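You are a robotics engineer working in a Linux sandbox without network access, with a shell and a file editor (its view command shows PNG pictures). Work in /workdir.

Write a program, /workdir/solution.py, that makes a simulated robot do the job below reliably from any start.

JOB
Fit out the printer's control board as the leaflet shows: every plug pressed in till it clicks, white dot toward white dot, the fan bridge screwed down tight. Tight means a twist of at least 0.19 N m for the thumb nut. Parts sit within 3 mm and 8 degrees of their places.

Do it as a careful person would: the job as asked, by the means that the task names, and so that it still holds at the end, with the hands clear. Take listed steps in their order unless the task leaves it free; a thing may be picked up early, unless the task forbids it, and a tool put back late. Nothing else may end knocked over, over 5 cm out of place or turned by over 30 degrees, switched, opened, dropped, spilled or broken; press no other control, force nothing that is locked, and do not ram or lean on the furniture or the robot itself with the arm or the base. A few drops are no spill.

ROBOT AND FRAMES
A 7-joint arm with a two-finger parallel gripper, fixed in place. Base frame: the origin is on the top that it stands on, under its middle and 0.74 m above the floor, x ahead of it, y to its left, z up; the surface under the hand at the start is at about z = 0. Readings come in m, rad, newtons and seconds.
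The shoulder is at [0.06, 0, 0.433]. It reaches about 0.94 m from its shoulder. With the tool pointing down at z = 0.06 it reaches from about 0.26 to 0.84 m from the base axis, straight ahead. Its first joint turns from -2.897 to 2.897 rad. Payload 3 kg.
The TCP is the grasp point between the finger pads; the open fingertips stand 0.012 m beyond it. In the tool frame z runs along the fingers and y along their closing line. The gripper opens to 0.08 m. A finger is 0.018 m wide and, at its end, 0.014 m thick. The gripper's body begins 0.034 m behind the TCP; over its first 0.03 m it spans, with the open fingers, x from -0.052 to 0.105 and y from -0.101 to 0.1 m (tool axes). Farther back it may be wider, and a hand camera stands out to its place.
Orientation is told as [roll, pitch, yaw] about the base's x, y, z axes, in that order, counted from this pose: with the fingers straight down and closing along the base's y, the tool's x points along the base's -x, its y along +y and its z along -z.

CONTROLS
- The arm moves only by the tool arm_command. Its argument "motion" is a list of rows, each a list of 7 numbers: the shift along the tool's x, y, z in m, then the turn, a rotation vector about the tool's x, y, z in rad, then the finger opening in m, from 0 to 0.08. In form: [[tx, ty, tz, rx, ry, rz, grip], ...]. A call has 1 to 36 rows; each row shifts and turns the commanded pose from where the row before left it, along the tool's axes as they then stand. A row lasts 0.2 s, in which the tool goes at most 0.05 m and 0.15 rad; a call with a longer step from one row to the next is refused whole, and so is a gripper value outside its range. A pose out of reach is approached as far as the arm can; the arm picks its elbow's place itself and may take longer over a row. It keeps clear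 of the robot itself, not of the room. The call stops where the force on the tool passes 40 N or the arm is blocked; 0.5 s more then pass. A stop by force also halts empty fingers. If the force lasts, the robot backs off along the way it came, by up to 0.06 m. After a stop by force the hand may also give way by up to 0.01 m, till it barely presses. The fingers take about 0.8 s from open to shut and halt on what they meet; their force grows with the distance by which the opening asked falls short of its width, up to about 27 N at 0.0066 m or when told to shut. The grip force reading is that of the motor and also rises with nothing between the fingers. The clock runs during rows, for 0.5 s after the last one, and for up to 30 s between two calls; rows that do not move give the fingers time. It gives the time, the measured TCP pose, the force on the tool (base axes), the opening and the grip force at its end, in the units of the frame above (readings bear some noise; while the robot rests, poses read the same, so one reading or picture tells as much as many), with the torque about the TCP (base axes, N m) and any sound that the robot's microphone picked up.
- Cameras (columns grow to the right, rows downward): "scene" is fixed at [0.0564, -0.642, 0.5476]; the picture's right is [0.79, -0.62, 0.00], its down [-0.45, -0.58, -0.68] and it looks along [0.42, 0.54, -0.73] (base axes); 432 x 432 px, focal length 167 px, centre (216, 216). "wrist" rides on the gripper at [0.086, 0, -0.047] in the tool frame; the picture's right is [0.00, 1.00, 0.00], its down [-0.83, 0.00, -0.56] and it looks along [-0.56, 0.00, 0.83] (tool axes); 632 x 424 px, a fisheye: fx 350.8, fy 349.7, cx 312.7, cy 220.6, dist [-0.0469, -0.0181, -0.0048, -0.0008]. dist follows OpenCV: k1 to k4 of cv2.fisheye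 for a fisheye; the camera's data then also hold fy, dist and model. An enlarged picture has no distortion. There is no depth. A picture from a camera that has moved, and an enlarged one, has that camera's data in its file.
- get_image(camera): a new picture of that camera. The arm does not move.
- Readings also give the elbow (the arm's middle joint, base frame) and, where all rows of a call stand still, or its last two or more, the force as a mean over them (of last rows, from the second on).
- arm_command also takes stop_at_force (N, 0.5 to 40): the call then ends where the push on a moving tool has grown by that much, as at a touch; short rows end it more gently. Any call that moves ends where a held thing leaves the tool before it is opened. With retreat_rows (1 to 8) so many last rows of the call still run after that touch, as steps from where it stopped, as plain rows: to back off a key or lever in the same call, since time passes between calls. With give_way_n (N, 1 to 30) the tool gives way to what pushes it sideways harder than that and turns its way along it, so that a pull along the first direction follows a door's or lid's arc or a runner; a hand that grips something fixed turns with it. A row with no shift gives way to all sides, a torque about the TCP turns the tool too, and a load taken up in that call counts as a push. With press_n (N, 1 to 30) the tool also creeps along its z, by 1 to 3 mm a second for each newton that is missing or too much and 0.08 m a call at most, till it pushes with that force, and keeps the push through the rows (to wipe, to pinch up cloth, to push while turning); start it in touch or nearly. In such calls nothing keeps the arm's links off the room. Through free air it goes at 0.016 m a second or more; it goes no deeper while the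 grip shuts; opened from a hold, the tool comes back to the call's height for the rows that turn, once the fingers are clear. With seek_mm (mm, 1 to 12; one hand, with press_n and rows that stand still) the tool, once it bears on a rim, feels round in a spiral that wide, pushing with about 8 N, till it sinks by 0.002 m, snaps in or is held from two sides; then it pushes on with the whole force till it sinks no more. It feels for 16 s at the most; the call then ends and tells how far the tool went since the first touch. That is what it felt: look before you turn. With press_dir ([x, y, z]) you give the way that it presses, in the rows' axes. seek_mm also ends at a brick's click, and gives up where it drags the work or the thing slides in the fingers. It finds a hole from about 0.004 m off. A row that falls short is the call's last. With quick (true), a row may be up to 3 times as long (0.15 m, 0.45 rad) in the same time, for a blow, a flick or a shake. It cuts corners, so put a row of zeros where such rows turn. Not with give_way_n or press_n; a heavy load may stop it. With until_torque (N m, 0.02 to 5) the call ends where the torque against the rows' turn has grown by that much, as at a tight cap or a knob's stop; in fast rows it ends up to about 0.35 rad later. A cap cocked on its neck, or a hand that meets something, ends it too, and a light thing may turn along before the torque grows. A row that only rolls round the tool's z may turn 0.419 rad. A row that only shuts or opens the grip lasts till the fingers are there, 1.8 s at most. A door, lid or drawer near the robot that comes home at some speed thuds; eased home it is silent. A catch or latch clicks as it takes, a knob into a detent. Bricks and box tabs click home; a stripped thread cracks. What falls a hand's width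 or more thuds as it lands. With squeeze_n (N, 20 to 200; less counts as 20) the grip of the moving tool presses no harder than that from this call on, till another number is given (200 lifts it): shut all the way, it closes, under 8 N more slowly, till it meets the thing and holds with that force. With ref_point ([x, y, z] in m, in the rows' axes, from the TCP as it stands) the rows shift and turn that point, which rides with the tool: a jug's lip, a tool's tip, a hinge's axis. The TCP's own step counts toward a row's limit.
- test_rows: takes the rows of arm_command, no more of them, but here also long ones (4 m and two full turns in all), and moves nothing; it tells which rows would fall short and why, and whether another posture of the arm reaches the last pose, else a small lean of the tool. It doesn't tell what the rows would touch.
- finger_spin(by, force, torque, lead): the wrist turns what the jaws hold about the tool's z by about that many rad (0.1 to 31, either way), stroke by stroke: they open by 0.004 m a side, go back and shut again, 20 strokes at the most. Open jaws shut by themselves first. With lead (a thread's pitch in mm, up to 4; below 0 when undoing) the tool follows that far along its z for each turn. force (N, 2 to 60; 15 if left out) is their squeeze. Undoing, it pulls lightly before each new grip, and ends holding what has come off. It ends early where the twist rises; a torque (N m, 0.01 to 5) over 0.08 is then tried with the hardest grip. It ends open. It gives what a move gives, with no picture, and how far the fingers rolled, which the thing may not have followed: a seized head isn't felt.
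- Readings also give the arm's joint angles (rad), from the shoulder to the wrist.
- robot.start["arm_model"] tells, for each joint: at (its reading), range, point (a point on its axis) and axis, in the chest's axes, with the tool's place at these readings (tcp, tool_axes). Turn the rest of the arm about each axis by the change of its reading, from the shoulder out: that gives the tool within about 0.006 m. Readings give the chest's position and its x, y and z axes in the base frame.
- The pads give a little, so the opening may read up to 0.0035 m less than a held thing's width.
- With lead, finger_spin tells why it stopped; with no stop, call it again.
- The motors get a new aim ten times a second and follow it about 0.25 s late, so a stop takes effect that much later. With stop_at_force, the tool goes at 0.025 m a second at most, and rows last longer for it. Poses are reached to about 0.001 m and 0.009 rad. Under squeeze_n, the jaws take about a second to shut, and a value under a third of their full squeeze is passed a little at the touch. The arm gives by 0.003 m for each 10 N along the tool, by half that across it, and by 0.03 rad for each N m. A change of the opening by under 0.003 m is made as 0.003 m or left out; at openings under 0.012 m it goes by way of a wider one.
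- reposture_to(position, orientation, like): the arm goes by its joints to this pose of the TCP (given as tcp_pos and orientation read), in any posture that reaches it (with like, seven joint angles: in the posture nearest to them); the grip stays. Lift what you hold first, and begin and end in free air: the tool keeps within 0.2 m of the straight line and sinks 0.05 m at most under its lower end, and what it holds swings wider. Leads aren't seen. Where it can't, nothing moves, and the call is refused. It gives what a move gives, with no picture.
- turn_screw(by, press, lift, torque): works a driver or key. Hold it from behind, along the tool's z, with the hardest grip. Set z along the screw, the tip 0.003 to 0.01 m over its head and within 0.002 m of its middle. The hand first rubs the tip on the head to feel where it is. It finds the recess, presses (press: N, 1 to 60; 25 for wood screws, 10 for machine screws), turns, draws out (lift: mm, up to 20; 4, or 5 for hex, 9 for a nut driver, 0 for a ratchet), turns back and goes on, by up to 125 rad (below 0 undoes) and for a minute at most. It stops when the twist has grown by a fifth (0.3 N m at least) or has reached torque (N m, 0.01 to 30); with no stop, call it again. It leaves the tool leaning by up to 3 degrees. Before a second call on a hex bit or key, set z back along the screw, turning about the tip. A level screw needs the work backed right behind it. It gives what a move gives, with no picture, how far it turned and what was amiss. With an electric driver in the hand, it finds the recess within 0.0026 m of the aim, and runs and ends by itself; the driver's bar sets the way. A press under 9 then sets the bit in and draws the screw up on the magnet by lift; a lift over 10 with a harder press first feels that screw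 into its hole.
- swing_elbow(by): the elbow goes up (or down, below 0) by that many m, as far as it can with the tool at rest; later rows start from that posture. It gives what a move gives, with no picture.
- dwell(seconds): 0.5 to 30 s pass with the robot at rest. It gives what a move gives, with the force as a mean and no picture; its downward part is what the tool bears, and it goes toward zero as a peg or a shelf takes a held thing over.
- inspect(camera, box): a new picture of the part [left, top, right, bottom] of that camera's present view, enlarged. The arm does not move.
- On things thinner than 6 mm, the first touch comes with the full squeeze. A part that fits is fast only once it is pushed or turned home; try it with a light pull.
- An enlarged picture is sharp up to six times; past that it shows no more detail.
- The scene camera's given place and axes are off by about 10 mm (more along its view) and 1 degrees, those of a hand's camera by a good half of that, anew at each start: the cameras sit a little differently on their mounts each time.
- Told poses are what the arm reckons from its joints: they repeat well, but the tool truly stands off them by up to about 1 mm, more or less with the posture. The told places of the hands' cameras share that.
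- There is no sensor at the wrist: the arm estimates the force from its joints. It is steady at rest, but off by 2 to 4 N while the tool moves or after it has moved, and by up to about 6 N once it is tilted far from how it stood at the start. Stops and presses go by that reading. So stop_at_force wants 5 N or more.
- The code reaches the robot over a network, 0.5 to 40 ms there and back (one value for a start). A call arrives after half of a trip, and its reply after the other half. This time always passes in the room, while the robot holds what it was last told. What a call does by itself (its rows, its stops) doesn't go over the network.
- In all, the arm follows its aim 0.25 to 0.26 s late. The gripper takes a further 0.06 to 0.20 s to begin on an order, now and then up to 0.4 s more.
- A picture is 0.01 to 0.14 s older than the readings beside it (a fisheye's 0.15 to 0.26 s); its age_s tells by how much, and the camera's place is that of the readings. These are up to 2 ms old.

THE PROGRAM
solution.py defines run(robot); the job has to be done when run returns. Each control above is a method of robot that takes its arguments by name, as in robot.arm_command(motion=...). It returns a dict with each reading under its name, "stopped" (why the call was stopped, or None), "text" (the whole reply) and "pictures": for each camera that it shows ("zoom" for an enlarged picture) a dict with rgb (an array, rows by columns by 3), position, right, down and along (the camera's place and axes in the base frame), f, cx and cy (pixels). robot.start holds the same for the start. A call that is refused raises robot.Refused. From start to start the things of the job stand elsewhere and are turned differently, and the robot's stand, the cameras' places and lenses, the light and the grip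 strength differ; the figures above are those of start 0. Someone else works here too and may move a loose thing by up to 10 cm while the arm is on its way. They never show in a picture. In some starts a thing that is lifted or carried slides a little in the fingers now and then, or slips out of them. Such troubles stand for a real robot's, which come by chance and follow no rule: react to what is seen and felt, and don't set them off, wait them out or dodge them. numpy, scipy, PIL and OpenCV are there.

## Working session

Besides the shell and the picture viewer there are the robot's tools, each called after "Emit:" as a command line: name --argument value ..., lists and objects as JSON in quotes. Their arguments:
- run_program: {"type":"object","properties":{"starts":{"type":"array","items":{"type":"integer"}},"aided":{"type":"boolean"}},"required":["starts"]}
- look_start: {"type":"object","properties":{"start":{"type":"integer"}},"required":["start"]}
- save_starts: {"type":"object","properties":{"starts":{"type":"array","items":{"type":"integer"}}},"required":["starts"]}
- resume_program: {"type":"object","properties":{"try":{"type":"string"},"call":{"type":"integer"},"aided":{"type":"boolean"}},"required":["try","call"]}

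Start 0 reads:
t: 0.0
tcp_pos: [0.3271, -0.3585, 0.2793]
orientation: [0.0, 0.0, 0.002]
contact_force: [0.0, 0.0, 0.0]
wrist_torque: [0.0, 0.0, 0.0]
width: 0.08
finger_force: 0.1
joint angles: [-0.902, -0.04, -0.028, 2.566, -0.002, 0.614, -0.93]
elbow: [0.1021, -0.056, 0.7519]
chest position: [-0.0, -0.0001, 0.4331]
chest axes: [[1.0, 0.0002, 0.0], [-0.0002, 1.0, 0.0], [0.0, 0.0, 1.0]]
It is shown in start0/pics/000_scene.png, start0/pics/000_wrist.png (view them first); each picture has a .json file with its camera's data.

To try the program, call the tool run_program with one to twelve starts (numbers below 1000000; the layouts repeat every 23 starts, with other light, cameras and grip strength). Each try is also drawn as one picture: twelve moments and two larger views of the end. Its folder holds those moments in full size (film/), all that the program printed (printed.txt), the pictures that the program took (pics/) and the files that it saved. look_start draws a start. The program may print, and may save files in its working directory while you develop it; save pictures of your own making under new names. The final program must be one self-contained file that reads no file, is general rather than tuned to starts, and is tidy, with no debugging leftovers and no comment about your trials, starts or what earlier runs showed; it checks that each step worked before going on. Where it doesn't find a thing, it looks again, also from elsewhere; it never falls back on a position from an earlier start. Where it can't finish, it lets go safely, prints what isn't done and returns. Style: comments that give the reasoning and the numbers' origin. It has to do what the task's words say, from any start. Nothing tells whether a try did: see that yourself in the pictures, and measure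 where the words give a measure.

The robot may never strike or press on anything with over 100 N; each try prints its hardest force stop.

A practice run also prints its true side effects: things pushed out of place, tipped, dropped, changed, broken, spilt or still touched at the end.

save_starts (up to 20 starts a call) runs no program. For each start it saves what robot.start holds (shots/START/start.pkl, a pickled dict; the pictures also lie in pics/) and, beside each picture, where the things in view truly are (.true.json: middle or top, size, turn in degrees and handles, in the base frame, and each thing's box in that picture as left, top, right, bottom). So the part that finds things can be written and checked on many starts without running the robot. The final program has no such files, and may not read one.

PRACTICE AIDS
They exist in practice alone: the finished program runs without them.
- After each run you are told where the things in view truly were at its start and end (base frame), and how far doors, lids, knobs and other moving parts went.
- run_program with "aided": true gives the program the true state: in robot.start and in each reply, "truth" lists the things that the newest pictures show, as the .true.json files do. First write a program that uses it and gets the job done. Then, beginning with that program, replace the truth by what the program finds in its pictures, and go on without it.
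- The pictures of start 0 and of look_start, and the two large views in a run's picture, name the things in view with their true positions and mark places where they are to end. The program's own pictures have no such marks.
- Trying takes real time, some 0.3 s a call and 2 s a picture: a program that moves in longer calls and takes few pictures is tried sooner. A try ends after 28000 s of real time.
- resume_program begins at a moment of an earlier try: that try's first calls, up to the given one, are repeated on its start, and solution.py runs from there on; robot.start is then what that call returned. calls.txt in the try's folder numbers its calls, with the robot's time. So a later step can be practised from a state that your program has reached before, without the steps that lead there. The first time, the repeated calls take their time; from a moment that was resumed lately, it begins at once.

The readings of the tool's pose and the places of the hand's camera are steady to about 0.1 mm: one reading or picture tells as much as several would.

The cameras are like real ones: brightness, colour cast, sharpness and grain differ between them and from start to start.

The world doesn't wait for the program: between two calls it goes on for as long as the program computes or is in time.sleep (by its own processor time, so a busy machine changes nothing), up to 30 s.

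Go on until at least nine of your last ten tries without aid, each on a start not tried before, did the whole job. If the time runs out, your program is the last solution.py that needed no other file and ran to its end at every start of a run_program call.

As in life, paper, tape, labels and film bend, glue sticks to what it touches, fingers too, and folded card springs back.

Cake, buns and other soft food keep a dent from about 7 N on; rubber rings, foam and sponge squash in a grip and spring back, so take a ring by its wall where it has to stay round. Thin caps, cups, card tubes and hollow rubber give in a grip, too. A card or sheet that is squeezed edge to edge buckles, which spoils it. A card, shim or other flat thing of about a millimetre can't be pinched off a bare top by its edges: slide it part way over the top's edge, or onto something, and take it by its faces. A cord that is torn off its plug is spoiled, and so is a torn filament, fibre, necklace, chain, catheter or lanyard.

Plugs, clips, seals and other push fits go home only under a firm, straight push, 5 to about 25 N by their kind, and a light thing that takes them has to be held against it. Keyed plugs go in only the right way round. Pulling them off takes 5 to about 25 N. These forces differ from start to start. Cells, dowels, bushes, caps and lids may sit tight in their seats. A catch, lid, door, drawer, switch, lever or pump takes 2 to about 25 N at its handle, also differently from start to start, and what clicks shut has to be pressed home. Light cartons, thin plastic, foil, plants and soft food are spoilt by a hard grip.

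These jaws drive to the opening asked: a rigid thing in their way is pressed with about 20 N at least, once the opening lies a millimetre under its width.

```bash
cd /workdir; ls -laR . | head -50; cat start0/pics/*.json; nproc; free -g
```

```text
.:
total 16
drwxr-xr-x  4 agent agent 4096 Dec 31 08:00 .
drwxr-xr-x 22 root  root  4096 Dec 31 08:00 ..
drwxr-xr-x  2 agent agent 4096 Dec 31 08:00 pics
drwxr-xr-x  3 agent agent 4096 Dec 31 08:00 start0

./pics:
total 8
drwxr-xr-x 2 agent agent 4096 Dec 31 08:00 .
drwxr-xr-x 4 agent agent 4096 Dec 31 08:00 ..

./start0:
total 12
drwxr-xr-x 3 agent agent 4096 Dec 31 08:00 .
drwxr-xr-x 4 agent agent 4096 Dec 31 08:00 ..
drwxr-xr-x 2 agent agent 4096 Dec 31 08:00 pics

./start0/pics:
total 652
drwxr-xr-x 2 agent agent   4096 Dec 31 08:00 .
drwxr-xr-x 3 agent agent   4096 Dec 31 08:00 ..
-rw-r--r-- 1 agent agent    195 Jan  1  1970 000_scene.json
-rw-r--r-- 1 agent agent 244547 Jan  1  1970 000_scene.png
-rw-r--r-- 1 agent agent    273 Jan  1  1970 000_wrist.json
-rw-r--r-- 1 agent agent 405299 Jan  1  1970 000_wrist.png
{"position": [0.0564, -0.642, 0.5476], "right": [0.7884, -0.6151, 0.0], "down": [-0.451, -0.5781, -0.68], "along": [0.4183, 0.5362, -0.7332], "f": 167.3, "cx": 216.0, "cy": 216.0, "age_s": 0.078}{"position": [0.2408, -0.359, 0.3257], "right": [-0.0009, 1.0, -0.0019], "down": [0.826, 0.0019, 0.5637], "along": [0.5637, -0.001, -0.826], "f": 350.8, "cx": 312.7, "cy": 220.6, "fy": 349.7, "dist": [-0.0469, -0.0181, -0.0048, -0.0008], "model": "fisheye", "age_s": 0.231}2
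               total        used        free      shared  buff/cache   available
Mem:               3           0           3           0           0           3
Swap:              0           0           0
```

View /workdir/start0/pics/000_scene.png

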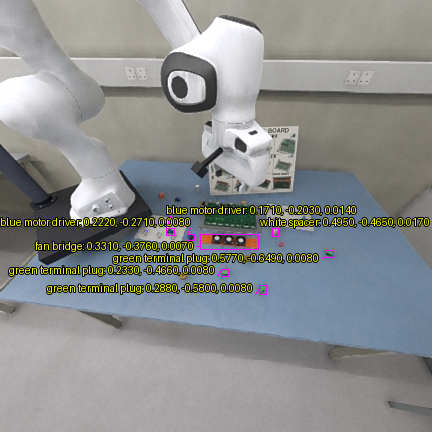

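View /workdir/start0/pics/000_wrist.png

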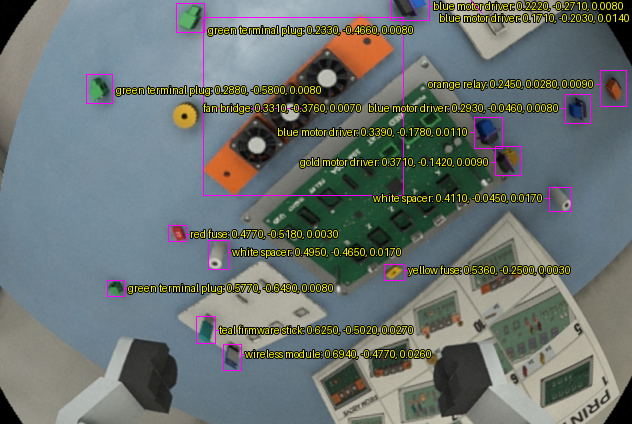

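Emit:
save_starts --starts '[0,1,2,3,4,5,6,7,8,9,10,11,12,13,14,15,16,17,18,19]'

```text
shots/0: start.pkl, pics/000_scene.true.json, pics/000_wrist.true.json
shots/1: start.pkl, pics/000_scene.true.json, pics/000_wrist.true.json
shots/2: start.pkl, pics/000_scene.true.json, pics/000_wrist.true.json
shots/3: start.pkl, pics/000_scene.true.json, pics/000_wrist.true.json
shots/4: start.pkl, pics/000_scene.true.json, pics/000_wrist.true.json
shots/5: start.pkl, pics/000_scene.true.json, pics/000_wrist.true.json
shots/6: start.pkl, pics/000_scene.true.json, pics/000_wrist.true.json
shots/7: start.pkl, pics/000_scene.true.json, pics/000_wrist.true.json
shots/8: start.pkl, pics/000_scene.true.json, pics/000_wrist.true.json
shots/9: start.pkl, pics/000_scene.true.json, pics/000_wrist.true.json
shots/10: start.pkl, pics/000_scene.true.json, pics/000_wrist.true.json
shots/11: start.pkl, pics/000_scene.true.json, pics/000_wrist.true.json
shots/12: start.pkl, pics/000_scene.true.json, pics/000_wrist.true.json
shots/13: start.pkl, pics/000_scene.true.json, pics/000_wrist.true.json
shots/14: start.pkl, pics/000_scene.true.json, pics/000_wrist.true.json
shots/15: start.pkl, pics/000_scene.true.json, pics/000_wrist.true.json
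shots/16: start.pkl, pics/000_scene.true.json, pics/000_wrist.true.json
shots/17: start.pkl, pics/000_scene.true.json, pics/000_wrist.true.json
shots/18: start.pkl, pics/000_scene.true.json, pics/000_wrist.true.json
shots/19: start.pkl, pics/000_scene.true.json, pics/000_wrist.true.json
```

Emit:
save_starts --starts '[20,21,22,23,24,46]'

```text
shots/20: start.pkl, pics/000_scene.true.json, pics/000_wrist.true.json
shots/21: start.pkl, pics/000_scene.true.json, pics/000_wrist.true.json
shots/22: start.pkl, pics/000_scene.true.json, pics/000_wrist.true.json
shots/23: start.pkl, pics/000_scene.true.json, pics/000_wrist.true.json
shots/24: start.pkl, pics/000_scene.true.json, pics/000_wrist.true.json
shots/46: start.pkl, pics/000_scene.true.json, pics/000_wrist.true.json
```

```bash
cd /workdir; ls -la shots/0 shots/0/pics; cat shots/0/pics/000_scene.true.json; echo; cat shots/0/pics/000_wrist.true.json; echo; python3 -c "
import pickle
d=pickle.load(open('shots/0/start.pkl','rb'))
for k,v in d.items():
    if k=='pictures':
        for c,p in v.items(): print(c,{a:(b if a!='rgb' else b.shape) for a,b in p.items()})
    else: print(k,v)
"; python3 --version; pip list 2>/dev/null
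```

```text
shots/0:
total 1348
drwxr-xr-x  3 agent agent    4096 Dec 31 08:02 .
drwxr-xr-x 28 agent agent    4096 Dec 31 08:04 ..
drwxr-xr-x  2 agent agent    4096 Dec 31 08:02 pics
-rw-r--r--  1 agent agent 1366578 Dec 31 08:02 start.pkl

shots/0/pics:
total 648
drwxr-xr-x 2 agent agent   4096 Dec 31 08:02 .
drwxr-xr-x 3 agent agent   4096 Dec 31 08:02 ..
-rw-r--r-- 1 agent agent    195 Jan  1  1970 000_scene.json
-rw-r--r-- 1 agent agent 244292 Jan  1  1970 000_scene.png
-rw-r--r-- 1 agent agent   2608 Jan  1  1970 000_scene.true.json
-rw-r--r-- 1 agent agent    273 Jan  1  1970 000_wrist.json
-rw-r--r-- 1 agent agent 390702 Jan  1  1970 000_wrist.png
-rw-r--r-- 1 agent agent   2860 Jan  1  1970 000_wrist.true.json
{"time_s": 0.0, "things": [{"name": "fan bridge", "centre": [0.331, -0.376, 0.007], "size": [0.22, 0.044, 0.014], "yaw": -45.0, "tilt": 0, "foot_top_z": [0.0, 0.014], "box": [200, 234, 258, 249]}, {"name": "white spacer", "centre": [0.411, -0.045, 0.017], "size": [0.016, 0.016, 0.034], "yaw": -120.0, "tilt": 0, "foot_top_z": [0.0, 0.034]}, {"name": "white spacer", "centre": [0.495, -0.465, 0.017], "size": [0.016, 0.016, 0.034], "yaw": 52.0, "tilt": 0, "foot_top_z": [0.0, 0.034], "box": [272, 228, 278, 236]}, {"name": "blue motor driver", "centre": [0.222, -0.271, 0.008], "size": [0.017, 0.025, 0.023], "yaw": 120.0, "tilt": 96, "foot_top_z": [-0.001, 0.018], "box": [187, 234, 194, 240]}, {"name": "blue motor driver", "centre": [0.339, -0.178, 0.011], "size": [0.017, 0.025, 0.023], "yaw": 153.0, "tilt": 100, "foot_top_z": [-0.002, 0.025]}, {"name": "blue motor driver", "centre": [0.293, -0.046, 0.008], "size": [0.017, 0.025, 0.023], "yaw": -70.0, "tilt": 96, "foot_top_z": [-0.001, 0.018]}, {"name": "blue motor driver", "centre": [0.171, -0.203, 0.014], "size":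 [0.017, 0.025, 0.023], "yaw": -59.0, "tilt": 96, "foot_top_z": [0.005, 0.024], "box": [166, 228, 174, 235]}, {"name": "gold motor driver", "centre": [0.371, -0.142, 0.009], "size": [0.017, 0.025, 0.023], "yaw": 135.0, "tilt": 100, "foot_top_z": [-0.001, 0.02]}, {"name": "green terminal plug", "centre": [0.233, -0.466, 0.008], "size": [0.015, 0.015, 0.022], "yaw": 148.0, "tilt": 90, "foot_top_z": [0.0, 0.015], "box": [221, 269, 228, 276]}, {"name": "green terminal plug", "centre": [0.577, -0.649, 0.008], "size": [0.015, 0.015, 0.022], "yaw": -82.0, "tilt": 90, "foot_top_z": [0.0, 0.015], "box": [325, 250, 333, 257]}, {"name": "green terminal plug", "centre": [0.288, -0.58, 0.008], "size": [0.015, 0.015, 0.022], "yaw": -158.0, "tilt": 90, "foot_top_z": [0.0, 0.015], "box": [259, 285, 266, 294]}, {"name": "red fuse", "centre": [0.477, -0.518, 0.003], "size": [0.005, 0.019, 0.019], "yaw": -81.0, "tilt": 90, "foot_top_z": [0.0, 0.005]}, {"name": "yellow fuse", "centre": [0.536, -0.25, 0.003], "size": [0.005, 0.019, 0.019], "yaw": 57.0, "tilt": 90, "foot_top_z": [0.0, 0.005]}, {"name": "orange relay", "centre": [0.245, 0.028, 0.009], "size": [0.017, 0.022, 0.024], "yaw": 149.0, "tilt": 90, "foot_top_z": [0.0, 0.017]}, {"name": "wireless module", "centre": [0.694, -0.477, 0.026], "size": [0.007, 0.024, 0.04], "yaw": -50.0, "tilt": 0, "foot_top_z": [0.006, 0.046]}, {"name": "teal firmware stick", "centre": [0.625, -0.502, 0.027], "size": [0.008, 0.018, 0.042], "yaw": -50.0, "tilt": 0, "foot_top_z": [0.006, 0.048]}]}
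{"time_s": 0.0, "things": [{"name": "fan bridge", "centre": [0.331, -0.376, 0.007], "size": [0.22, 0.044, 0.014], "yaw": -45.0, "tilt": 0, "foot_top_z": [0.0, 0.014], "box": [203, 17, 403, 195]}, {"name": "white spacer", "centre": [0.411, -0.045, 0.017], "size": [0.016, 0.016, 0.034], "yaw": -120.0, "tilt": 0, "foot_top_z": [0.0, 0.034], "box": [549, 187, 571, 211]}, {"name": "white spacer", "centre": [0.495, -0.465, 0.017], "size": [0.016, 0.016, 0.034], "yaw": 52.0, "tilt": 0, "foot_top_z": [0.0, 0.034], "box": [208, 240, 228, 269]}, {"name": "blue motor driver", "centre": [0.222, -0.271, 0.008], "size": [0.017, 0.025, 0.023], "yaw": 120.0, "tilt": 96, "foot_top_z": [-0.001, 0.018], "box": [391, -12, 429, 20]}, {"name": "blue motor driver", "centre": [0.339, -0.178, 0.011], "size": [0.017, 0.025, 0.023], "yaw": 153.0, "tilt": 100, "foot_top_z": [-0.002, 0.025], "box": [474, 117, 502, 148]}, {"name": "blue motor driver", "centre": [0.293, -0.046, 0.008], "size": [0.017, 0.025, 0.023], "yaw": -70.0, "tilt": 96, "foot_top_z": [-0.001, 0.018], "box": [565, 94, 590, 123]}, {"name": "blue motor driver", "centre": [0.171, -0.203, 0.014], "size": [0.017, 0.025, 0.023], "yaw": -59.0, "tilt": 96, "foot_top_z": [0.005, 0.024], "box": [461, -47, 501, -11]}, {"name": "gold motor driver", "centre": [0.371, -0.142, 0.009], "size": [0.017, 0.025, 0.023], "yaw": 135.0, "tilt": 100, "foot_top_z": [-0.001, 0.02], "box": [495, 146, 521, 175]}, {"name": "green terminal plug", "centre": [0.233, -0.466, 0.008], "size": [0.015, 0.015, 0.022], "yaw": 148.0, "tilt": 90, "foot_top_z": [0.0, 0.015], "box": [176, 3, 204, 32]}, {"name": "green terminal plug", "centre": [0.577, -0.649, 0.008], "size": [0.015, 0.015, 0.022], "yaw": -82.0, "tilt": 90, "foot_top_z": [0.0, 0.015], "box": [107, 280, 124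, 296]}, {"name": "green terminal plug", "centre": [0.288, -0.58, 0.008], "size": [0.015, 0.015, 0.022], "yaw": -158.0, "tilt": 90, "foot_top_z": [0.0, 0.015], "box": [86, 74, 112, 103]}, {"name": "red fuse", "centre": [0.477, -0.518, 0.003], "size": [0.005, 0.019, 0.019], "yaw": -81.0, "tilt": 90, "foot_top_z": [0.0, 0.005], "box": [168, 225, 186, 241]}, {"name": "yellow fuse", "centre": [0.536, -0.25, 0.003], "size": [0.005, 0.019, 0.019], "yaw": 57.0, "tilt": 90, "foot_top_z": [0.0, 0.005], "box": [384, 264, 404, 280]}, {"name": "orange relay", "centre": [0.245, 0.028, 0.009], "size": [0.017, 0.022, 0.024], "yaw": 149.0, "tilt": 90, "foot_top_z": [0.0, 0.017], "box": [600, 70, 626, 106]}, {"name": "wireless module", "centre": [0.694, -0.477, 0.026], "size": [0.007, 0.024, 0.04], "yaw": -50.0, "tilt": 0, "foot_top_z": [0.006, 0.046], "box": [223, 344, 241, 370]}, {"name": "teal firmware stick", "centre": [0.625, -0.502, 0.027], "size": [0.008, 0.018, 0.042], "yaw": -50.0, "tilt": 0, "foot_top_z": [0.006, 0.048], "box": [196, 316, 215, 343]}]}
stopped None
text t: 0.0
tcp_pos: [0.3271, -0.3585, 0.2793]
orientation: [0.0, 0.0, 0.002]
contact_force: [0.0, 0.0, 0.0]
wrist_torque: [0.0, 0.0, 0.0]
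width: 0.08
finger_force: 0.1
joint angles: [-0.902, -0.04, -0.028, 2.566, -0.002, 0.614, -0.93]
elbow: [0.1021, -0.056, 0.7519]
chest position: [-0.0, -0.0001, 0.4331]
chest axes: [[1.0, 0.0002, 0.0], [-0.0002, 1.0, 0.0], [0.0, 0.0, 1.0]]
t 0.0
tcp_pos [0.3271, -0.3585, 0.2793]
orientation [0.0, 0.0, 0.002]
contact_force [0.0, 0.0, 0.0]
wrist_torque [0.0, 0.0, 0.0]
width 0.08
finger_force 0.1
joint angles [-0.902, -0.04, -0.028, 2.566, -0.002, 0.614, -0.93]
elbow [0.1021, -0.056, 0.7519]
chest position [-0.0, -0.0001, 0.4331]
chest axes [[1.0, 0.0002, 0.0], [-0.0002, 1.0, 0.0], [0.0, 0.0, 1.0]]
scene {'position': array([ 0.0564, -0.642 ,  0.5476]), 'right': array([ 0.7884, -0.6151,  0.    ]), 'down': array([-0.451 , -0.5781, -0.68  ]), 'along': array([ 0.4183,  0.5362, -0.7332]), 'f': 167.3, 'cx': 216.0, 'cy': 216.0, 'age_s': 0.078, 'rgb': (432, 432, 3)}
wrist {'position': array([ 0.2408, -0.359 ,  0.3257]), 'right': array([-9.0e-04,  1.0e+00, -1.9e-03]), 'down': array([0.826 , 0.0019, 0.5637]), 'along': array([ 0.5637, -0.001 , -0.826 ]), 'f': 350.8, 'cx': 312.7, 'cy': 220.6, 'fy': 349.7, 'dist': array([-0.0469, -0.0181, -0.0048, -0.0008]), 'model': 'fisheye', 'age_s': 0.231, 'rgb': (424, 632, 3)}
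arm_model {'at': [-0.90286, -0.03944, -0.0281, 2.56563, -0.00175, 0.6147, -0.93044], 'range': [[-2.86234, 2.86234], [-1.72788, 1.72788], [-2.86234, 2.86234], [0.10472, 3.03687], [-2.86234, 2.86234], [-0.57596, 3.12414], [-3.64774, 2.07694]], 'point': [[0.06, 0.0, 0.0], [0.06, 0.0, 0.0], [0.0523, 0.0098, 0.3158], [0.1015, -0.0563, 0.319], [0.2743, -0.288, 0.0531], [0.2743, -0.288, 0.0531], [0.327, -0.3586, -0.0538]], 'axis': [[0.0, 0.0, 1.0], [0.7851, 0.6194, 0.0], [-0.0244, 0.031, 0.9992], [0.8022, 0.5971, 0.0011], [0.3454, -0.4626, -0.8165], [0.8014, 0.5982, 0.0001], [0.0006, -0.0005, -1.0]], 'slides': [False, False, False, False, False, False, False], 'tcp': [0.3271, -0.3587, -0.1538], 'tool_axes': [[-1.0, -0.0009, -0.0006], [-0.0009, 1.0, -0.0005], [0.0006, -0.0005, -1.0]]}
Python 3.13.15
```

```bash
cd /workdir; python3 -c "
import cv2, numpy as np, scipy
print(cv2.__version__, np.__version__, scipy.__version__)
ims=[cv2.imread(f'shots/{i}/pics/000_wrist.png') for i in range(23)]+[cv2.imread('shots/23/pics/000_wrist.png')]
for k in range(4):
    s=ims[k*6:k*6+6]
    cv2.imwrite(f'pics/w{k}.png',np.vstack([np.hstack(s[0:2]),np.hstack(s[2:4]),np.hstack(s[4:6])]))
"; python3 -c "import torch"; python3 -c "import sklearn"; python3 -c "import numba"; python3 -c "import matplotlib"; which gcc g++ cc
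```

```text
4.12.0 2.3.5 1.16.1Traceback (most recent call last):
  File "<string>", line 1, in <module>
    import torch
ModuleNotFoundError: No module named 'torch'
Traceback (most recent call last):
  File "<string>", line 1, in <module>
    import sklearn
ModuleNotFoundError: No module named 'sklearn'
Traceback (most recent call last):
  File "<string>", line 1, in <module>
    import numba
ModuleNotFoundError: No module named 'numba'
Traceback (most recent call last):
  File "<string>", line 1, in <module>
    import matplotlib
ModuleNotFoundError: No module named 'matplotlib'
which: no gcc in (/usr/local/sbin:/usr/local/bin:/usr/sbin:/usr/bin:/sbin:/bin)
which: no g++ in (/usr/local/sbin:/usr/local/bin:/usr/sbin:/usr/bin:/sbin:/bin)
which: no cc in (/usr/local/sbin:/usr/local/bin:/usr/sbin:/usr/bin:/sbin:/bin)
```

View /workdir/pics/w0.png

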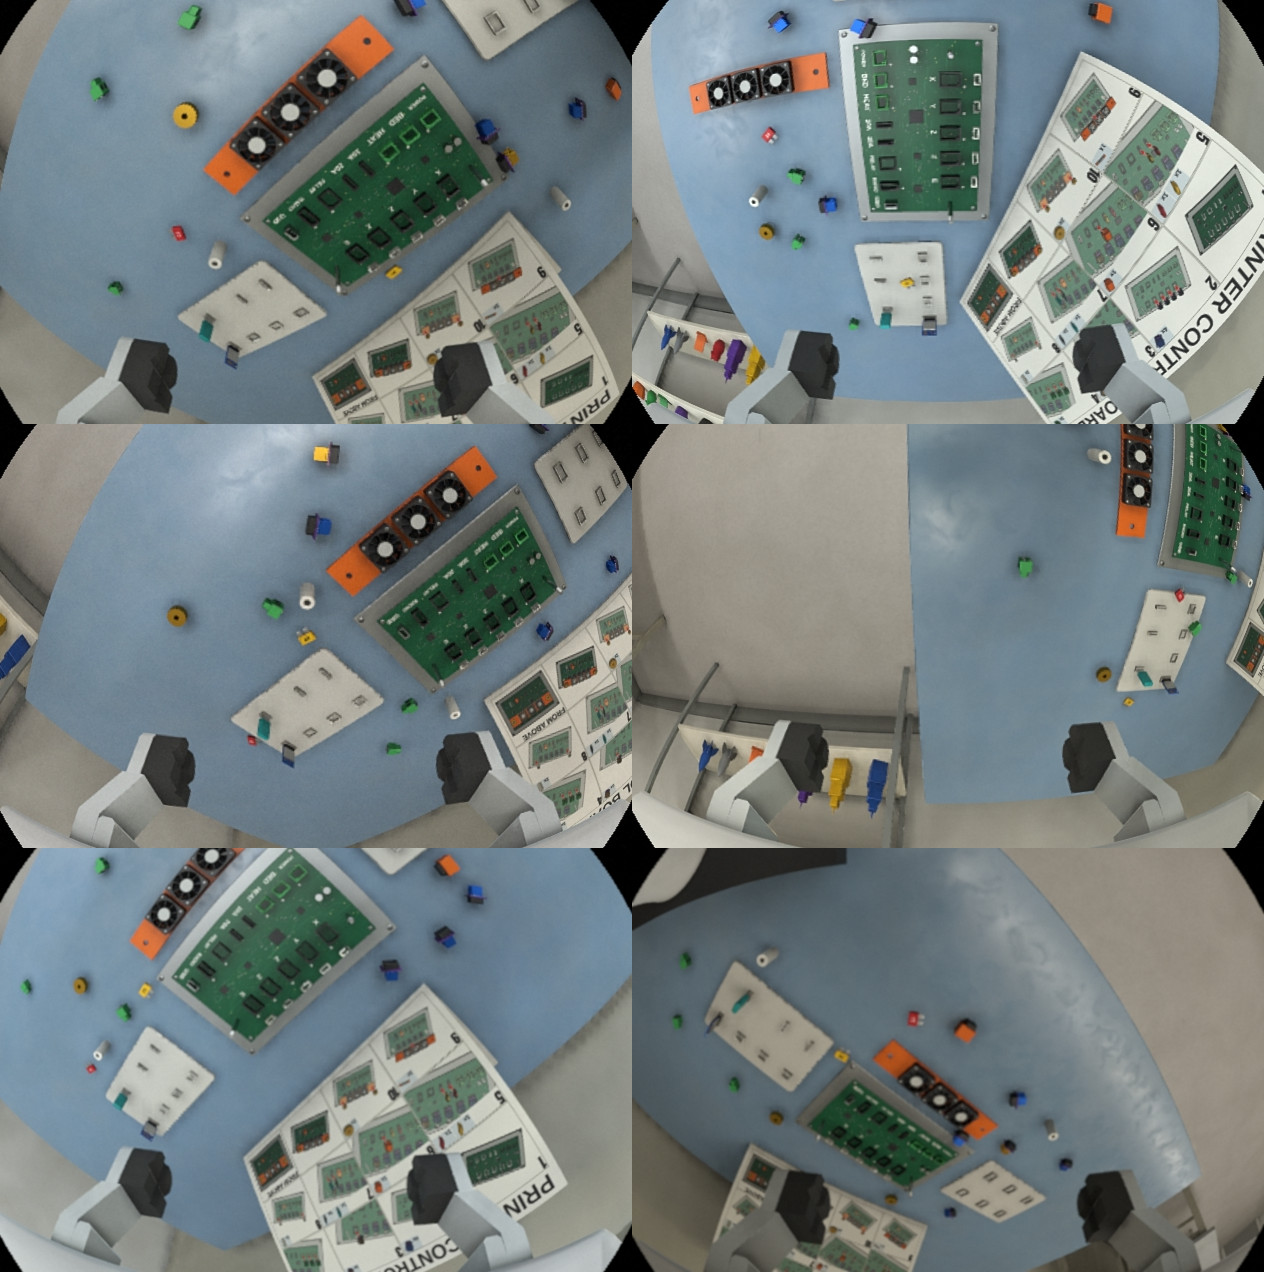

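View /workdir/pics/w1.png

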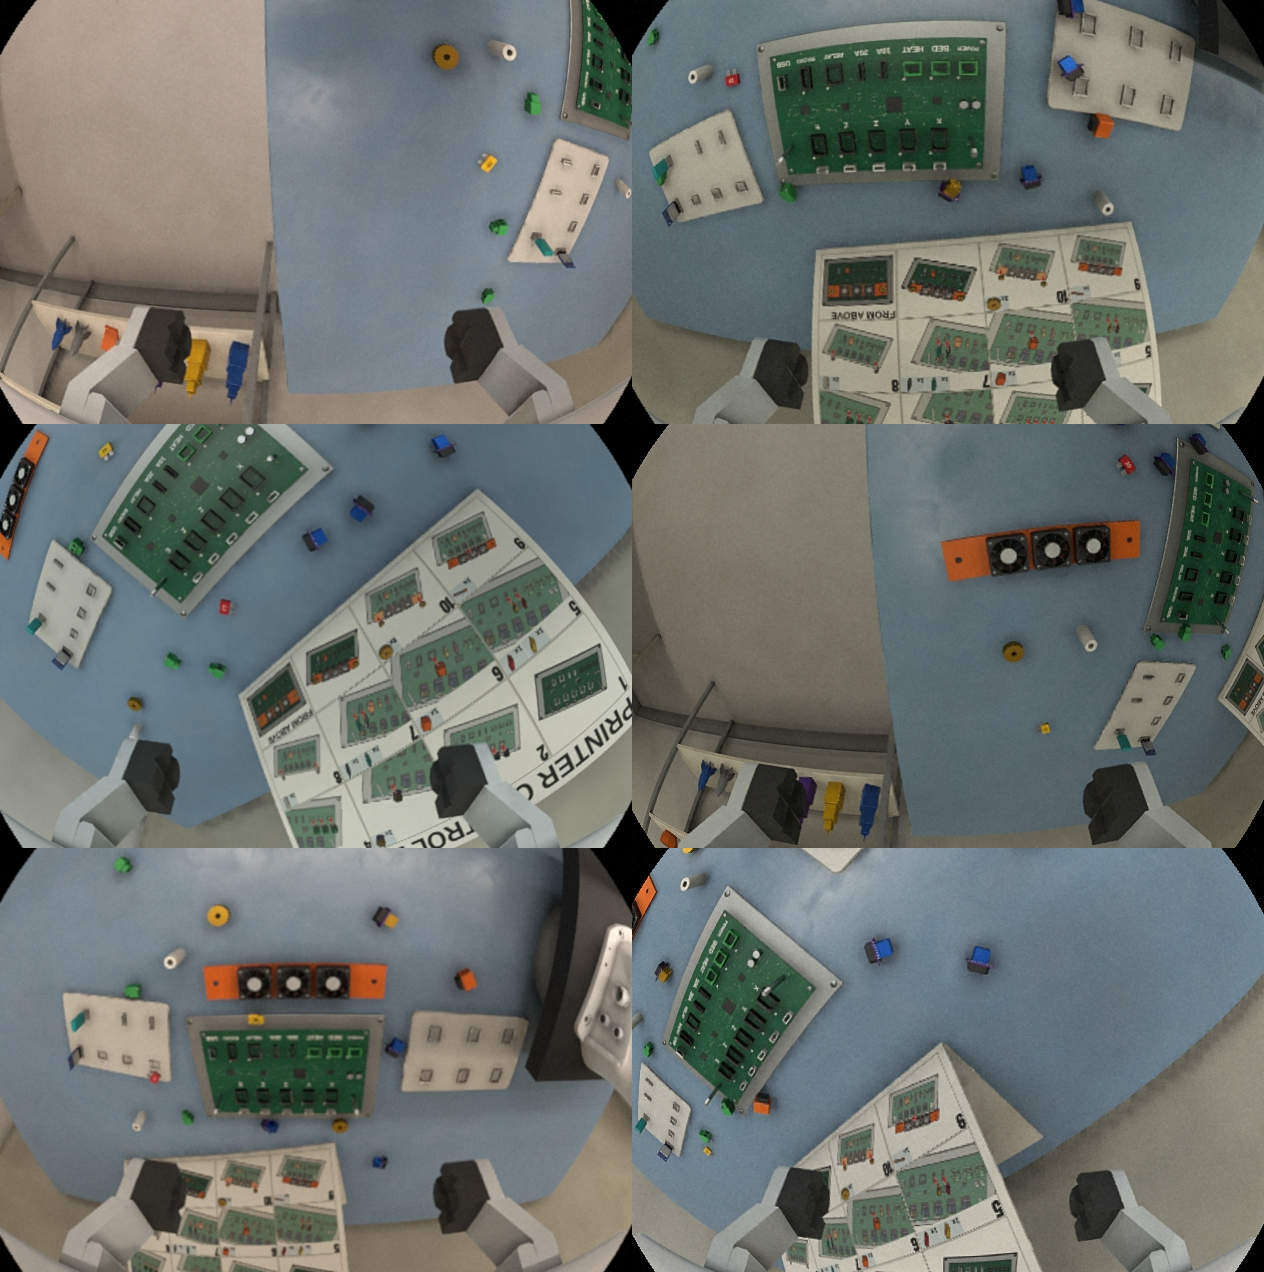

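```bash
cd /workdir; python3 -c "
import json,pickle
for i in list(range(25))+[46]:
    d=pickle.load(open(f'shots/{i}/start.pkl','rb'))
    t=json.load(open(f'shots/{i}/pics/000_scene.true.json'))['things']
    t2=json.load(open(f'shots/{i}/pics/000_wrist.true.json'))['things']
    print(i,d['tcp_pos'],d['orientation'],d['chest position'],len(t),len(t2),[ (x['centre'],x['yaw']) for x in t if x['name']=='fan bridge'], d['scene']['position'],d['scene']['f'], d['wrist']['f'], d['scene']['rgb'].shape)
import collections
c=collections.Counter()
for i in range(23):
    t=json.load(open(f'shots/{i}/pics/000_scene.true.json'))['things']
    for x in t: c[(x['name'],tuple(x['size']))]+=1
for k in c: print(k,c[k])
"
```

```text
Traceback (most recent call last):
  File "<string>", line 7, in <module>
    print(i,d['tcp_pos'],d['orientation'],d['chest position'],len(t),len(t2),[ (x['centre'],x['yaw']) for x in t if x['name']=='fan bridge'], d['scene']['position'],d['scene']['f'], d['wrist']['f'], d['scene']['rgb'].shape)
                                                                                                                                              ~^^^^^^^^^
KeyError: 'scene'
```

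```bash
cd /workdir; python3 -c "
import json,pickle
for i in list(range(25))+[46]:
    d=pickle.load(open(f'shots/{i}/start.pkl','rb'))
    t=json.load(open(f'shots/{i}/pics/000_scene.true.json'))['things']
    t2=json.load(open(f'shots/{i}/pics/000_wrist.true.json'))['things']
    p=d['pictures']
    print(i,d['tcp_pos'],d['orientation'],d['chest position'],len(t),len(t2),[ (x['centre'],x['yaw']) for x in t if x['name']=='fan bridge'], p['scene']['position'],p['scene']['f'], p['wrist']['f'], p['scene']['rgb'].shape)
import collections
c=collections.Counter()
for i in range(23):
    t=json.load(open(f'shots/{i}/pics/000_scene.true.json'))['things']
    for x in t: c[(x['name'],tuple(x['size']))]+=1
for k in c: print(k,c[k])
"
```

```text
0 [0.3271, -0.3585, 0.2793] [0.0, 0.0, 0.002] [-0.0, -0.0001, 0.4331] 16 16 [([0.331, -0.376, 0.007], -45.0)] [ 0.0564 -0.642   0.5476] 167.3 350.8 (432, 432, 3)
1 [0.4518, 0.3308, 0.3408] [0.0, 0.0, 0.0] [0.0, -0.0, 0.4329] 16 16 [([0.419, 0.085, 0.007], -90.0)] [0.0595 0.4951 0.5485] 190.6 350.8 (432, 432, 3)
2 [0.3701, -0.3781, 0.2987] [0.0, 0.001, 0.002] [0.0, -0.0, 0.433] 16 16 [([0.366, -0.27, 0.007], -45.0)] [0.2212 0.4876 0.5501] 205.4 350.8 (432, 432, 3)
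3 [0.4786, -0.0784, 0.3329] [0.002, 0.001, -0.003] [-0.0, -0.0, 0.4329] 16 16 [([0.383, 0.151, 0.007], 3.0)] [0.4001 0.4898 0.5475] 162.1 350.8 (432, 432, 3)
4 [0.4752, -0.0968, 0.3534] [0.0, 0.002, -0.002] [0.0, -0.0001, 0.4329] 16 16 [([0.405, -0.234, 0.007], -45.0)] [0.2253 0.4881 0.5509] 185.0 350.8 (432, 432, 3)
5 [0.2371, 0.3129, 0.354] [0.0, 0.0, 0.0] [-0.0, -0.0, 0.4329] 16 16 [([0.472, 0.305, 0.007], -135.0)] [0.4    0.4944 0.7046] 204.1 350.8 (432, 432, 3)
6 [0.5362, -0.0744, 0.2729] [0.0, 0.0, 0.0] [-0.0001, -0.0, 0.4329] 16 16 [([0.344, 0.092, 0.007], -86.0)] [0.2236 0.4913 0.5474] 164.9 350.8 (432, 432, 3)
7 [0.2503, -0.3892, 0.3011] [0.0, 0.0, 0.0] [0.0001, -0.0001, 0.433] 16 16 [([0.0, -0.4, 0.007], 2.0)] [ 0.0541 -0.6443  0.5458] 145.9 350.8 (432, 432, 3)
8 [0.4827, -0.0481, 0.3249] [0.0, 0.0, 0.0] [0.0, 0.0, 0.4331] 16 16 [([0.394, -0.485, 0.007], 141.0)] [ 0.2248 -0.4931  0.7066] 209.4 350.8 (432, 432, 3)
9 [0.4975, -0.1952, 0.3024] [0.0, 0.0, 0.0] [-0.0001, 0.0001, 0.4332] 16 16 [([0.527, -0.087, 0.007], -79.0)] [ 0.0523 -0.6391  0.549 ] 169.4 350.8 (432, 432, 3)
10 [0.0055, -0.4148, 0.3462] [0.0, 0.0, -0.002] [0.0001, 0.0001, 0.4328] 16 16 [([0.067, -0.435, 0.007], -90.0)] [ 0.219  -0.6431  0.7053] 161.5 350.8 (432, 432, 3)
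11 [0.4788, 0.081, 0.265] [0.0, 0.0, 0.002] [0.0001, -0.0, 0.433] 16 16 [([0.384, -0.385, 0.007], 123.0)] [ 0.4048 -0.6408  0.7082] 163.7 350.8 (432, 432, 3)
12 [0.1276, 0.4225, 0.2718] [0.003, 0.0, 0.0] [0.0001, -0.0, 0.4331] 16 16 [([0.598, 0.378, 0.007], 75.0)] [0.2234 0.6385 0.5499] 184.8 350.8 (432, 432, 3)
13 [0.4626, -0.017, 0.3665] [0.0, 0.0, 0.0] [0.0, -0.0001, 0.4329] 16 16 [([0.472, 0.235, 0.007], -135.0)] [0.0603 0.4938 0.5495] 168.5 350.8 (432, 432, 3)
14 [0.4028, -0.2049, 0.3667] [-0.004, 0.0, 0.004] [-0.0, -0.0002, 0.433] 16 16 [([0.292, 0.169, 0.007], 26.0)] [0.4009 0.6383 0.7096] 186.3 350.8 (432, 432, 3)
15 [0.4632, -0.1451, 0.3132] [0.0, 0.0, 0.0] [-0.0001, -0.0002, 0.4329] 16 16 [([0.472, 0.233, 0.007], -135.0)] [0.2285 0.4925 0.5486] 190.3 350.8 (432, 432, 3)
16 [0.4849, -0.0158, 0.2894] [0.0, 0.0, 0.0] [0.0, 0.0, 0.4331] 16 16 [([0.426, 0.192, 0.007], -132.0)] [ 0.0535 -0.637   0.5518] 195.3 350.8 (432, 432, 3)
17 [0.4713, -0.1032, 0.2606] [0.0, 0.001, -0.003] [0.0001, -0.0002, 0.433] 16 16 [([0.522, 0.283, 0.007], -135.0)] [0.0584 0.4939 0.7077] 176.7 350.8 (432, 432, 3)
18 [0.4535, 0.3285, 0.3203] [0.0, 0.0, 0.0] [0.0001, 0.0001, 0.4328] 16 16 [([0.621, 0.168, 0.007], 2.0)] [0.0587 0.4956 0.5476] 176.7 350.8 (432, 432, 3)
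19 [0.3504, 0.2493, 0.2734] [0.0, 0.0, -0.002] [0.0, 0.0, 0.4329] 16 16 [([0.512, 0.019, 0.007], 0.0)] [ 0.0547 -0.6411  0.7073] 181.1 350.8 (432, 432, 3)
20 [0.2858, 0.3238, 0.3192] [-0.002, 0.002, 0.002] [-0.0001, 0.0001, 0.433] 16 16 [([0.55, 0.282, 0.007], -180.0)] [0.0587 0.6439 0.5479] 190.0 350.8 (432, 432, 3)
21 [0.1109, -0.4359, 0.3565] [0.0, 0.0, -0.003] [-0.0, 0.0001, 0.4329] 16 16 [([0.1, -0.452, 0.007], -93.0)] [ 0.3929 -0.6439  0.5468] 149.5 350.8 (432, 432, 3)
22 [0.2925, 0.3492, 0.3273] [0.0, 0.0, 0.0] [-0.0, 0.0, 0.4331] 16 16 [([0.5, 0.068, 0.007], 0.0)] [0.3984 0.4924 0.5457] 208.2 350.8 (432, 432, 3)
23 [0.3762, -0.2666, 0.2953] [0.0, 0.0, 0.0] [-0.0001, 0.0002, 0.4329] 16 16 [([0.331, -0.376, 0.007], -45.0)] [ 0.0571 -0.6408  0.549 ] 174.1 350.8 (432, 432, 3)
24 [0.4779, 0.0664, 0.3523] [0.0, 0.0, 0.002] [-0.0001, -0.0, 0.433] 16 16 [([0.419, 0.085, 0.007], -90.0)] [0.2264 0.4925 0.5477] 150.7 350.8 (432, 432, 3)
46 [0.3932, -0.2841, 0.2706] [0.0, 0.0, 0.0] [0.0002, -0.0001, 0.433] 16 16 [([0.331, -0.376, 0.007], -45.0)] [ 0.0537 -0.6434  0.7056] 173.0 350.8 (432, 432, 3)
('fan bridge', (0.22, 0.044, 0.014)) 23
('white spacer', (0.016, 0.016, 0.034)) 46
('blue motor driver', (0.017, 0.025, 0.023)) 89
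('gold motor driver', (0.017, 0.025, 0.023)) 22
('green terminal plug', (0.015, 0.015, 0.022)) 69
('red fuse', (0.005, 0.019, 0.019)) 22
('yellow fuse', (0.005, 0.019, 0.019)) 23
('orange relay', (0.017, 0.022, 0.024)) 23
('wireless module', (0.007, 0.024, 0.04)) 23
('teal firmware stick', (0.008, 0.018, 0.042)) 23
('thumb nut', (0.025, 0.025, 0.014)) 5
```

```bash
mkdir -p /workdir/dev; cd /workdir; cat > solution.py <<'EOF'
import numpy as np, cv2, os, sys
from scipy.spatial.transform import Rotation as Rot
R0=np.diag([-1.,1,-1])
def pose(r): return np.array(r['tcp_pos']), Rot.from_euler('xyz',r['orientation']).as_matrix()@R0
def goto(robot,r,p,R,g=0.08):
    p0,Ra=pose(r)
    rv=Rot.from_matrix(Ra.T@R).as_rotvec()
    n=int(max(1,np.ceil(np.linalg.norm(p-p0)/0.045),np.ceil(np.linalg.norm(rv)/0.14)))
    rows=[]
    for i in range(n):
        Ri=Ra@Rot.from_rotvec(rv*i/n).as_matrix()
        rows.append([*(Ri.T@(p-p0)/n),*(rv/n),g])
    return robot.arm_command(motion=[[float(x) for x in q] for q in rows])
def run(robot):
    print(os.getcwd(), __file__ if '__file__' in globals() else None, os.listdir('.'), os.path.exists('/workdir/dev'))
    print([a for a in dir(robot) if not a.startswith('_')])
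    r=robot.start
    print(r.get('truth'))
    R=Rot.from_euler('xyz',[0,0,np.radians(45)]).as_matrix()@R0
    r=goto(robot,r,np.array([0.53,-0.17,0.40]),R)
    print(r.keys(), r['text'], list(r['pictures']))
    r=robot.get_image(camera='wrist')
    print(r.keys(), r['text'])
    r=robot.inspect(camera='wrist',box=[150,100,480,420])
    print(r.keys(), r['text'])
    print({k:(v if k!='rgb' else v.shape) for k,v in r['pictures']['zoom'].items()})
EOF
```

```text
(no output)
```

Emit:
run_program --starts '[0]' --aided true

```text
start 0: the program ran to its end; ended at 3 s after 3 calls; force stops 0; side effects: none; picture: runs/003_start0/film.png
truly, at the start (base frame, m): fan bridge middle [0.331, -0.376, 0.007], turned -45.0 degrees; white spacer middle [0.411, -0.045, 0.017], turned -120.0 degrees; white spacer middle [0.495, -0.465, 0.017], turned 52.0 degrees; blue motor driver middle [0.222, -0.271, 0.008], turned 120.0 degrees; blue motor driver middle [0.339, -0.178, 0.011], turned 153.0 degrees; blue motor driver middle [0.293, -0.046, 0.008], turned -70.0 degrees; blue motor driver middle [0.171, -0.203, 0.014], turned -59.0 degrees; gold motor driver middle [0.371, -0.142, 0.009], turned 135.0 degrees; green terminal plug middle [0.233, -0.466, 0.008], turned 148.0 degrees; green terminal plug middle [0.577, -0.649, 0.008], turned -82.0 degrees; green terminal plug middle [0.288, -0.58, 0.008], turned -158.0 degrees; red fuse middle [0.477, -0.518, 0.003], turned -81.0 degrees; yellow fuse middle [0.536, -0.25, 0.003], turned 57.0 degrees; orange relay middle [0.245, 0.028, 0.009], turned 149.0 degrees; wireless module middle [0.694, -0.477, 0.026], turned -50.0 degrees; teal firmware stick middle [0.625, -0.502, 0.027], turned -50.0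 degrees
truly, at the end (base frame, m): fan bridge middle [0.331, -0.376, 0.007], turned -45.0 degrees; white spacer middle [0.411, -0.045, 0.017], turned -120.0 degrees; white spacer middle [0.495, -0.465, 0.017], turned 52.0 degrees; blue motor driver middle [0.222, -0.271, 0.008], turned 120.0 degrees; blue motor driver middle [0.339, -0.178, 0.011], turned 153.0 degrees; blue motor driver middle [0.293, -0.046, 0.008], turned -70.0 degrees; blue motor driver middle [0.171, -0.203, 0.014], turned -59.0 degrees; gold motor driver middle [0.371, -0.142, 0.009], turned 135.0 degrees; green terminal plug middle [0.233, -0.466, 0.008], turned 148.0 degrees; green terminal plug middle [0.577, -0.649, 0.008], turned -82.0 degrees; green terminal plug middle [0.288, -0.58, 0.008], turned -158.0 degrees; red fuse middle [0.477, -0.518, 0.003], turned -81.0 degrees; yellow fuse middle [0.536, -0.25, 0.003], turned 57.0 degrees; orange relay middle [0.245, 0.028, 0.009], turned 149.0 degrees; wireless module middle [0.694, -0.477, 0.026], turned -50.0 degrees; teal firmware stick middle [0.625, -0.502, 0.027], turned -50.0 degrees
.024]}, {'name': 'gold motor driver', 'centre': [0.371, -0.142, 0.009], 'size': [0.017, 0.025, 0.023], 'yaw': 135.0, 'tilt': 100, 'foot_top_z': [-0.001, 0.02]}, {'name': 'green terminal plug', 'centre': [0.233, -0.466, 0.008], 'size': [0.015, 0.015, 0.022], 'yaw': 148.0, 'tilt': 90, 'foot_top_z': [0.0, 0.015]}, {'name': 'green terminal plug', 'centre': [0.577, -0.649, 0.008], 'size': [0.015, 0.015, 0.022], 'yaw': -82.0, 'tilt': 90, 'foot_top_z': [0.0, 0.015]}, {'name': 'green terminal plug', 'centre': [0.288, -0.58, 0.008], 'size': [0.015, 0.015, 0.022], 'yaw': -158.0, 'tilt': 90, 'foot_top_z': [0.0, 0.015]}, {'name': 'red fuse', 'centre': [0.477,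 -0.518, 0.003], 'size': [0.005, 0.019, 0.019], 'yaw': -81.0, 'tilt': 90, 'foot_top_z': [0.0, 0.005]}, {'name': 'yellow fuse', 'centre': [0.536, -0.25, 0.003], 'size': [0.005, 0.019, 0.019], 'yaw': 57.0, 'tilt': 90, 'foot_top_z': [0.0, 0.005]}, {'name': 'orange relay', 'centre': [0.245, 0.028, 0.009], 'size': [0.017, 0.022, 0.024], 'yaw': 149.0, 'tilt': 90, 'foot_top_z': [0.0, 0.017]}, {'name': 'wireless module', 'centre': [0.694, -0.477, 0.026], 'size': [0.007, 0.024, 0.04], 'yaw': -50.0, 'tilt': 0, 'foot_top_z': [0.006, 0.046]}, {'name': 'teal firmware stick', 'centre': [0.625, -0.502, 0.027], 'size': [0.008, 0.018, 0.042], 'yaw': -50.0, 'tilt': 0, 'foot_top_z': [0.006, 0.048]}]
dict_keys(['stopped', 'text', 't', 'tcp_pos', 'orientation', 'contact_force', 'wrist_torque', 'width', 'finger_force', 'joint angles', 'elbow', "joints allow a turn about the tool's z of", 'chest position', 'chest axes', 'truth', 'pictures']) t: 2.7
tcp_pos: [0.5298, -0.1716, 0.3996]
orientation: [0.003, -0.002, 0.78]
contact_force: [-0.5, -0.3, -0.9]
wrist_torque: [0.02, -0.02, -0.02]
width: 0.08
finger_force: 0.1
joint angles: [-0.567, -0.106, 0.211, 2.276, 0.031, 0.972, -1.154]
elbow: [0.1089, -0.0098, 0.7559]
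joints allow a turn about the tool's z of: [3.142, -2.443]
chest position: [-0.0, -0.0001, 0.4331]
chest axes: [[1.0, 0.0, 0.0], [0.0, 1.0, 0.0], [0.0, 0.0, 1.0]] []
dict_keys(['stopped', 'text', 'taken', 'truth', 'pictures']) taken
dict_keys(['stopped', 'text', '1.47 times; it has an f, cx and cy of its own', 'truth', 'pictures']) 1.47 times; it has an f, cx and cy of its own
{'position': array([ 0.4685, -0.2326,  0.4461]), 'right': array([-0.7041,  0.71  ,  0.0022]), 'down': array([0.5874, 0.5807, 0.5637]), 'along': array([ 0.399 ,  0.3982, -0.826 ]), 'f': 516.5, 'cx': 310.2, 'cy': 227.1, 'age_s': 0.248, 'rgb': (632, 632, 3)}
```

```bash
cd /workdir; ls -R runs | head -50; head -c 900 runs/003_start0/printed.txt; cat runs/003_start0/calls.txt | cut -c1-300
```

```text
runs:
003_start0

runs/003_start0:
calls.txt
film
film.png
pics
printed.txt
solution.py

runs/003_start0/film:
00_0s.png
01_0s.png
02_0s.png
03_0s.png
04_0s.png
05_0s.png
06_3s.png
07_3s.png
08_3s.png
09_3s.png
10_3s.png
11_3s.png

runs/003_start0/pics:
000_scene.json
000_scene.png
000_wrist.json
000_wrist.png
002_wrist.json
002_wrist.png
003_zoom.json
003_zoom.png
/workdir/runs/003_start0 solution.py ['.link', 'solution.py', 'printed.txt', 'pics'] True
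['Refused', 'start']
[{'name': 'fan bridge', 'centre': [0.331, -0.376, 0.007], 'size': [0.22, 0.044, 0.014], 'yaw': -45.0, 'tilt': 0, 'foot_top_z': [0.0, 0.014]}, {'name': 'white spacer', 'centre': [0.411, -0.045, 0.017], 'size': [0.016, 0.016, 0.034], 'yaw': -120.0, 'tilt': 0, 'foot_top_z': [0.0, 0.034]}, {'name': 'white spacer', 'centre': [0.495, -0.465, 0.017], 'size': [0.016, 0.016, 0.034], 'yaw': 52.0, 'tilt': 0, 'foot_top_z': [0.0, 0.034]}, {'name': 'blue motor driver', 'centre': [0.222, -0.271, 0.008], 'size': [0.017, 0.025, 0.023], 'yaw': 120.0, 'tilt': 96, 'foot_top_z': [-0.001, 0.018]}, {'name': 'blue motor driver', 'centre': [0.339, -0.178, 0.011], 'size': [0.017, 0.025, 0.023], 'yaw': 153.0, 'tilt': 100, 'foot_top_z': [-0.002, 0.025]}, {'name': 'blue motor driver', 'centre': [0.293, -0.01 2.7 s arm_command
2 2.7 s get_image
3 2.7 s inspect
```

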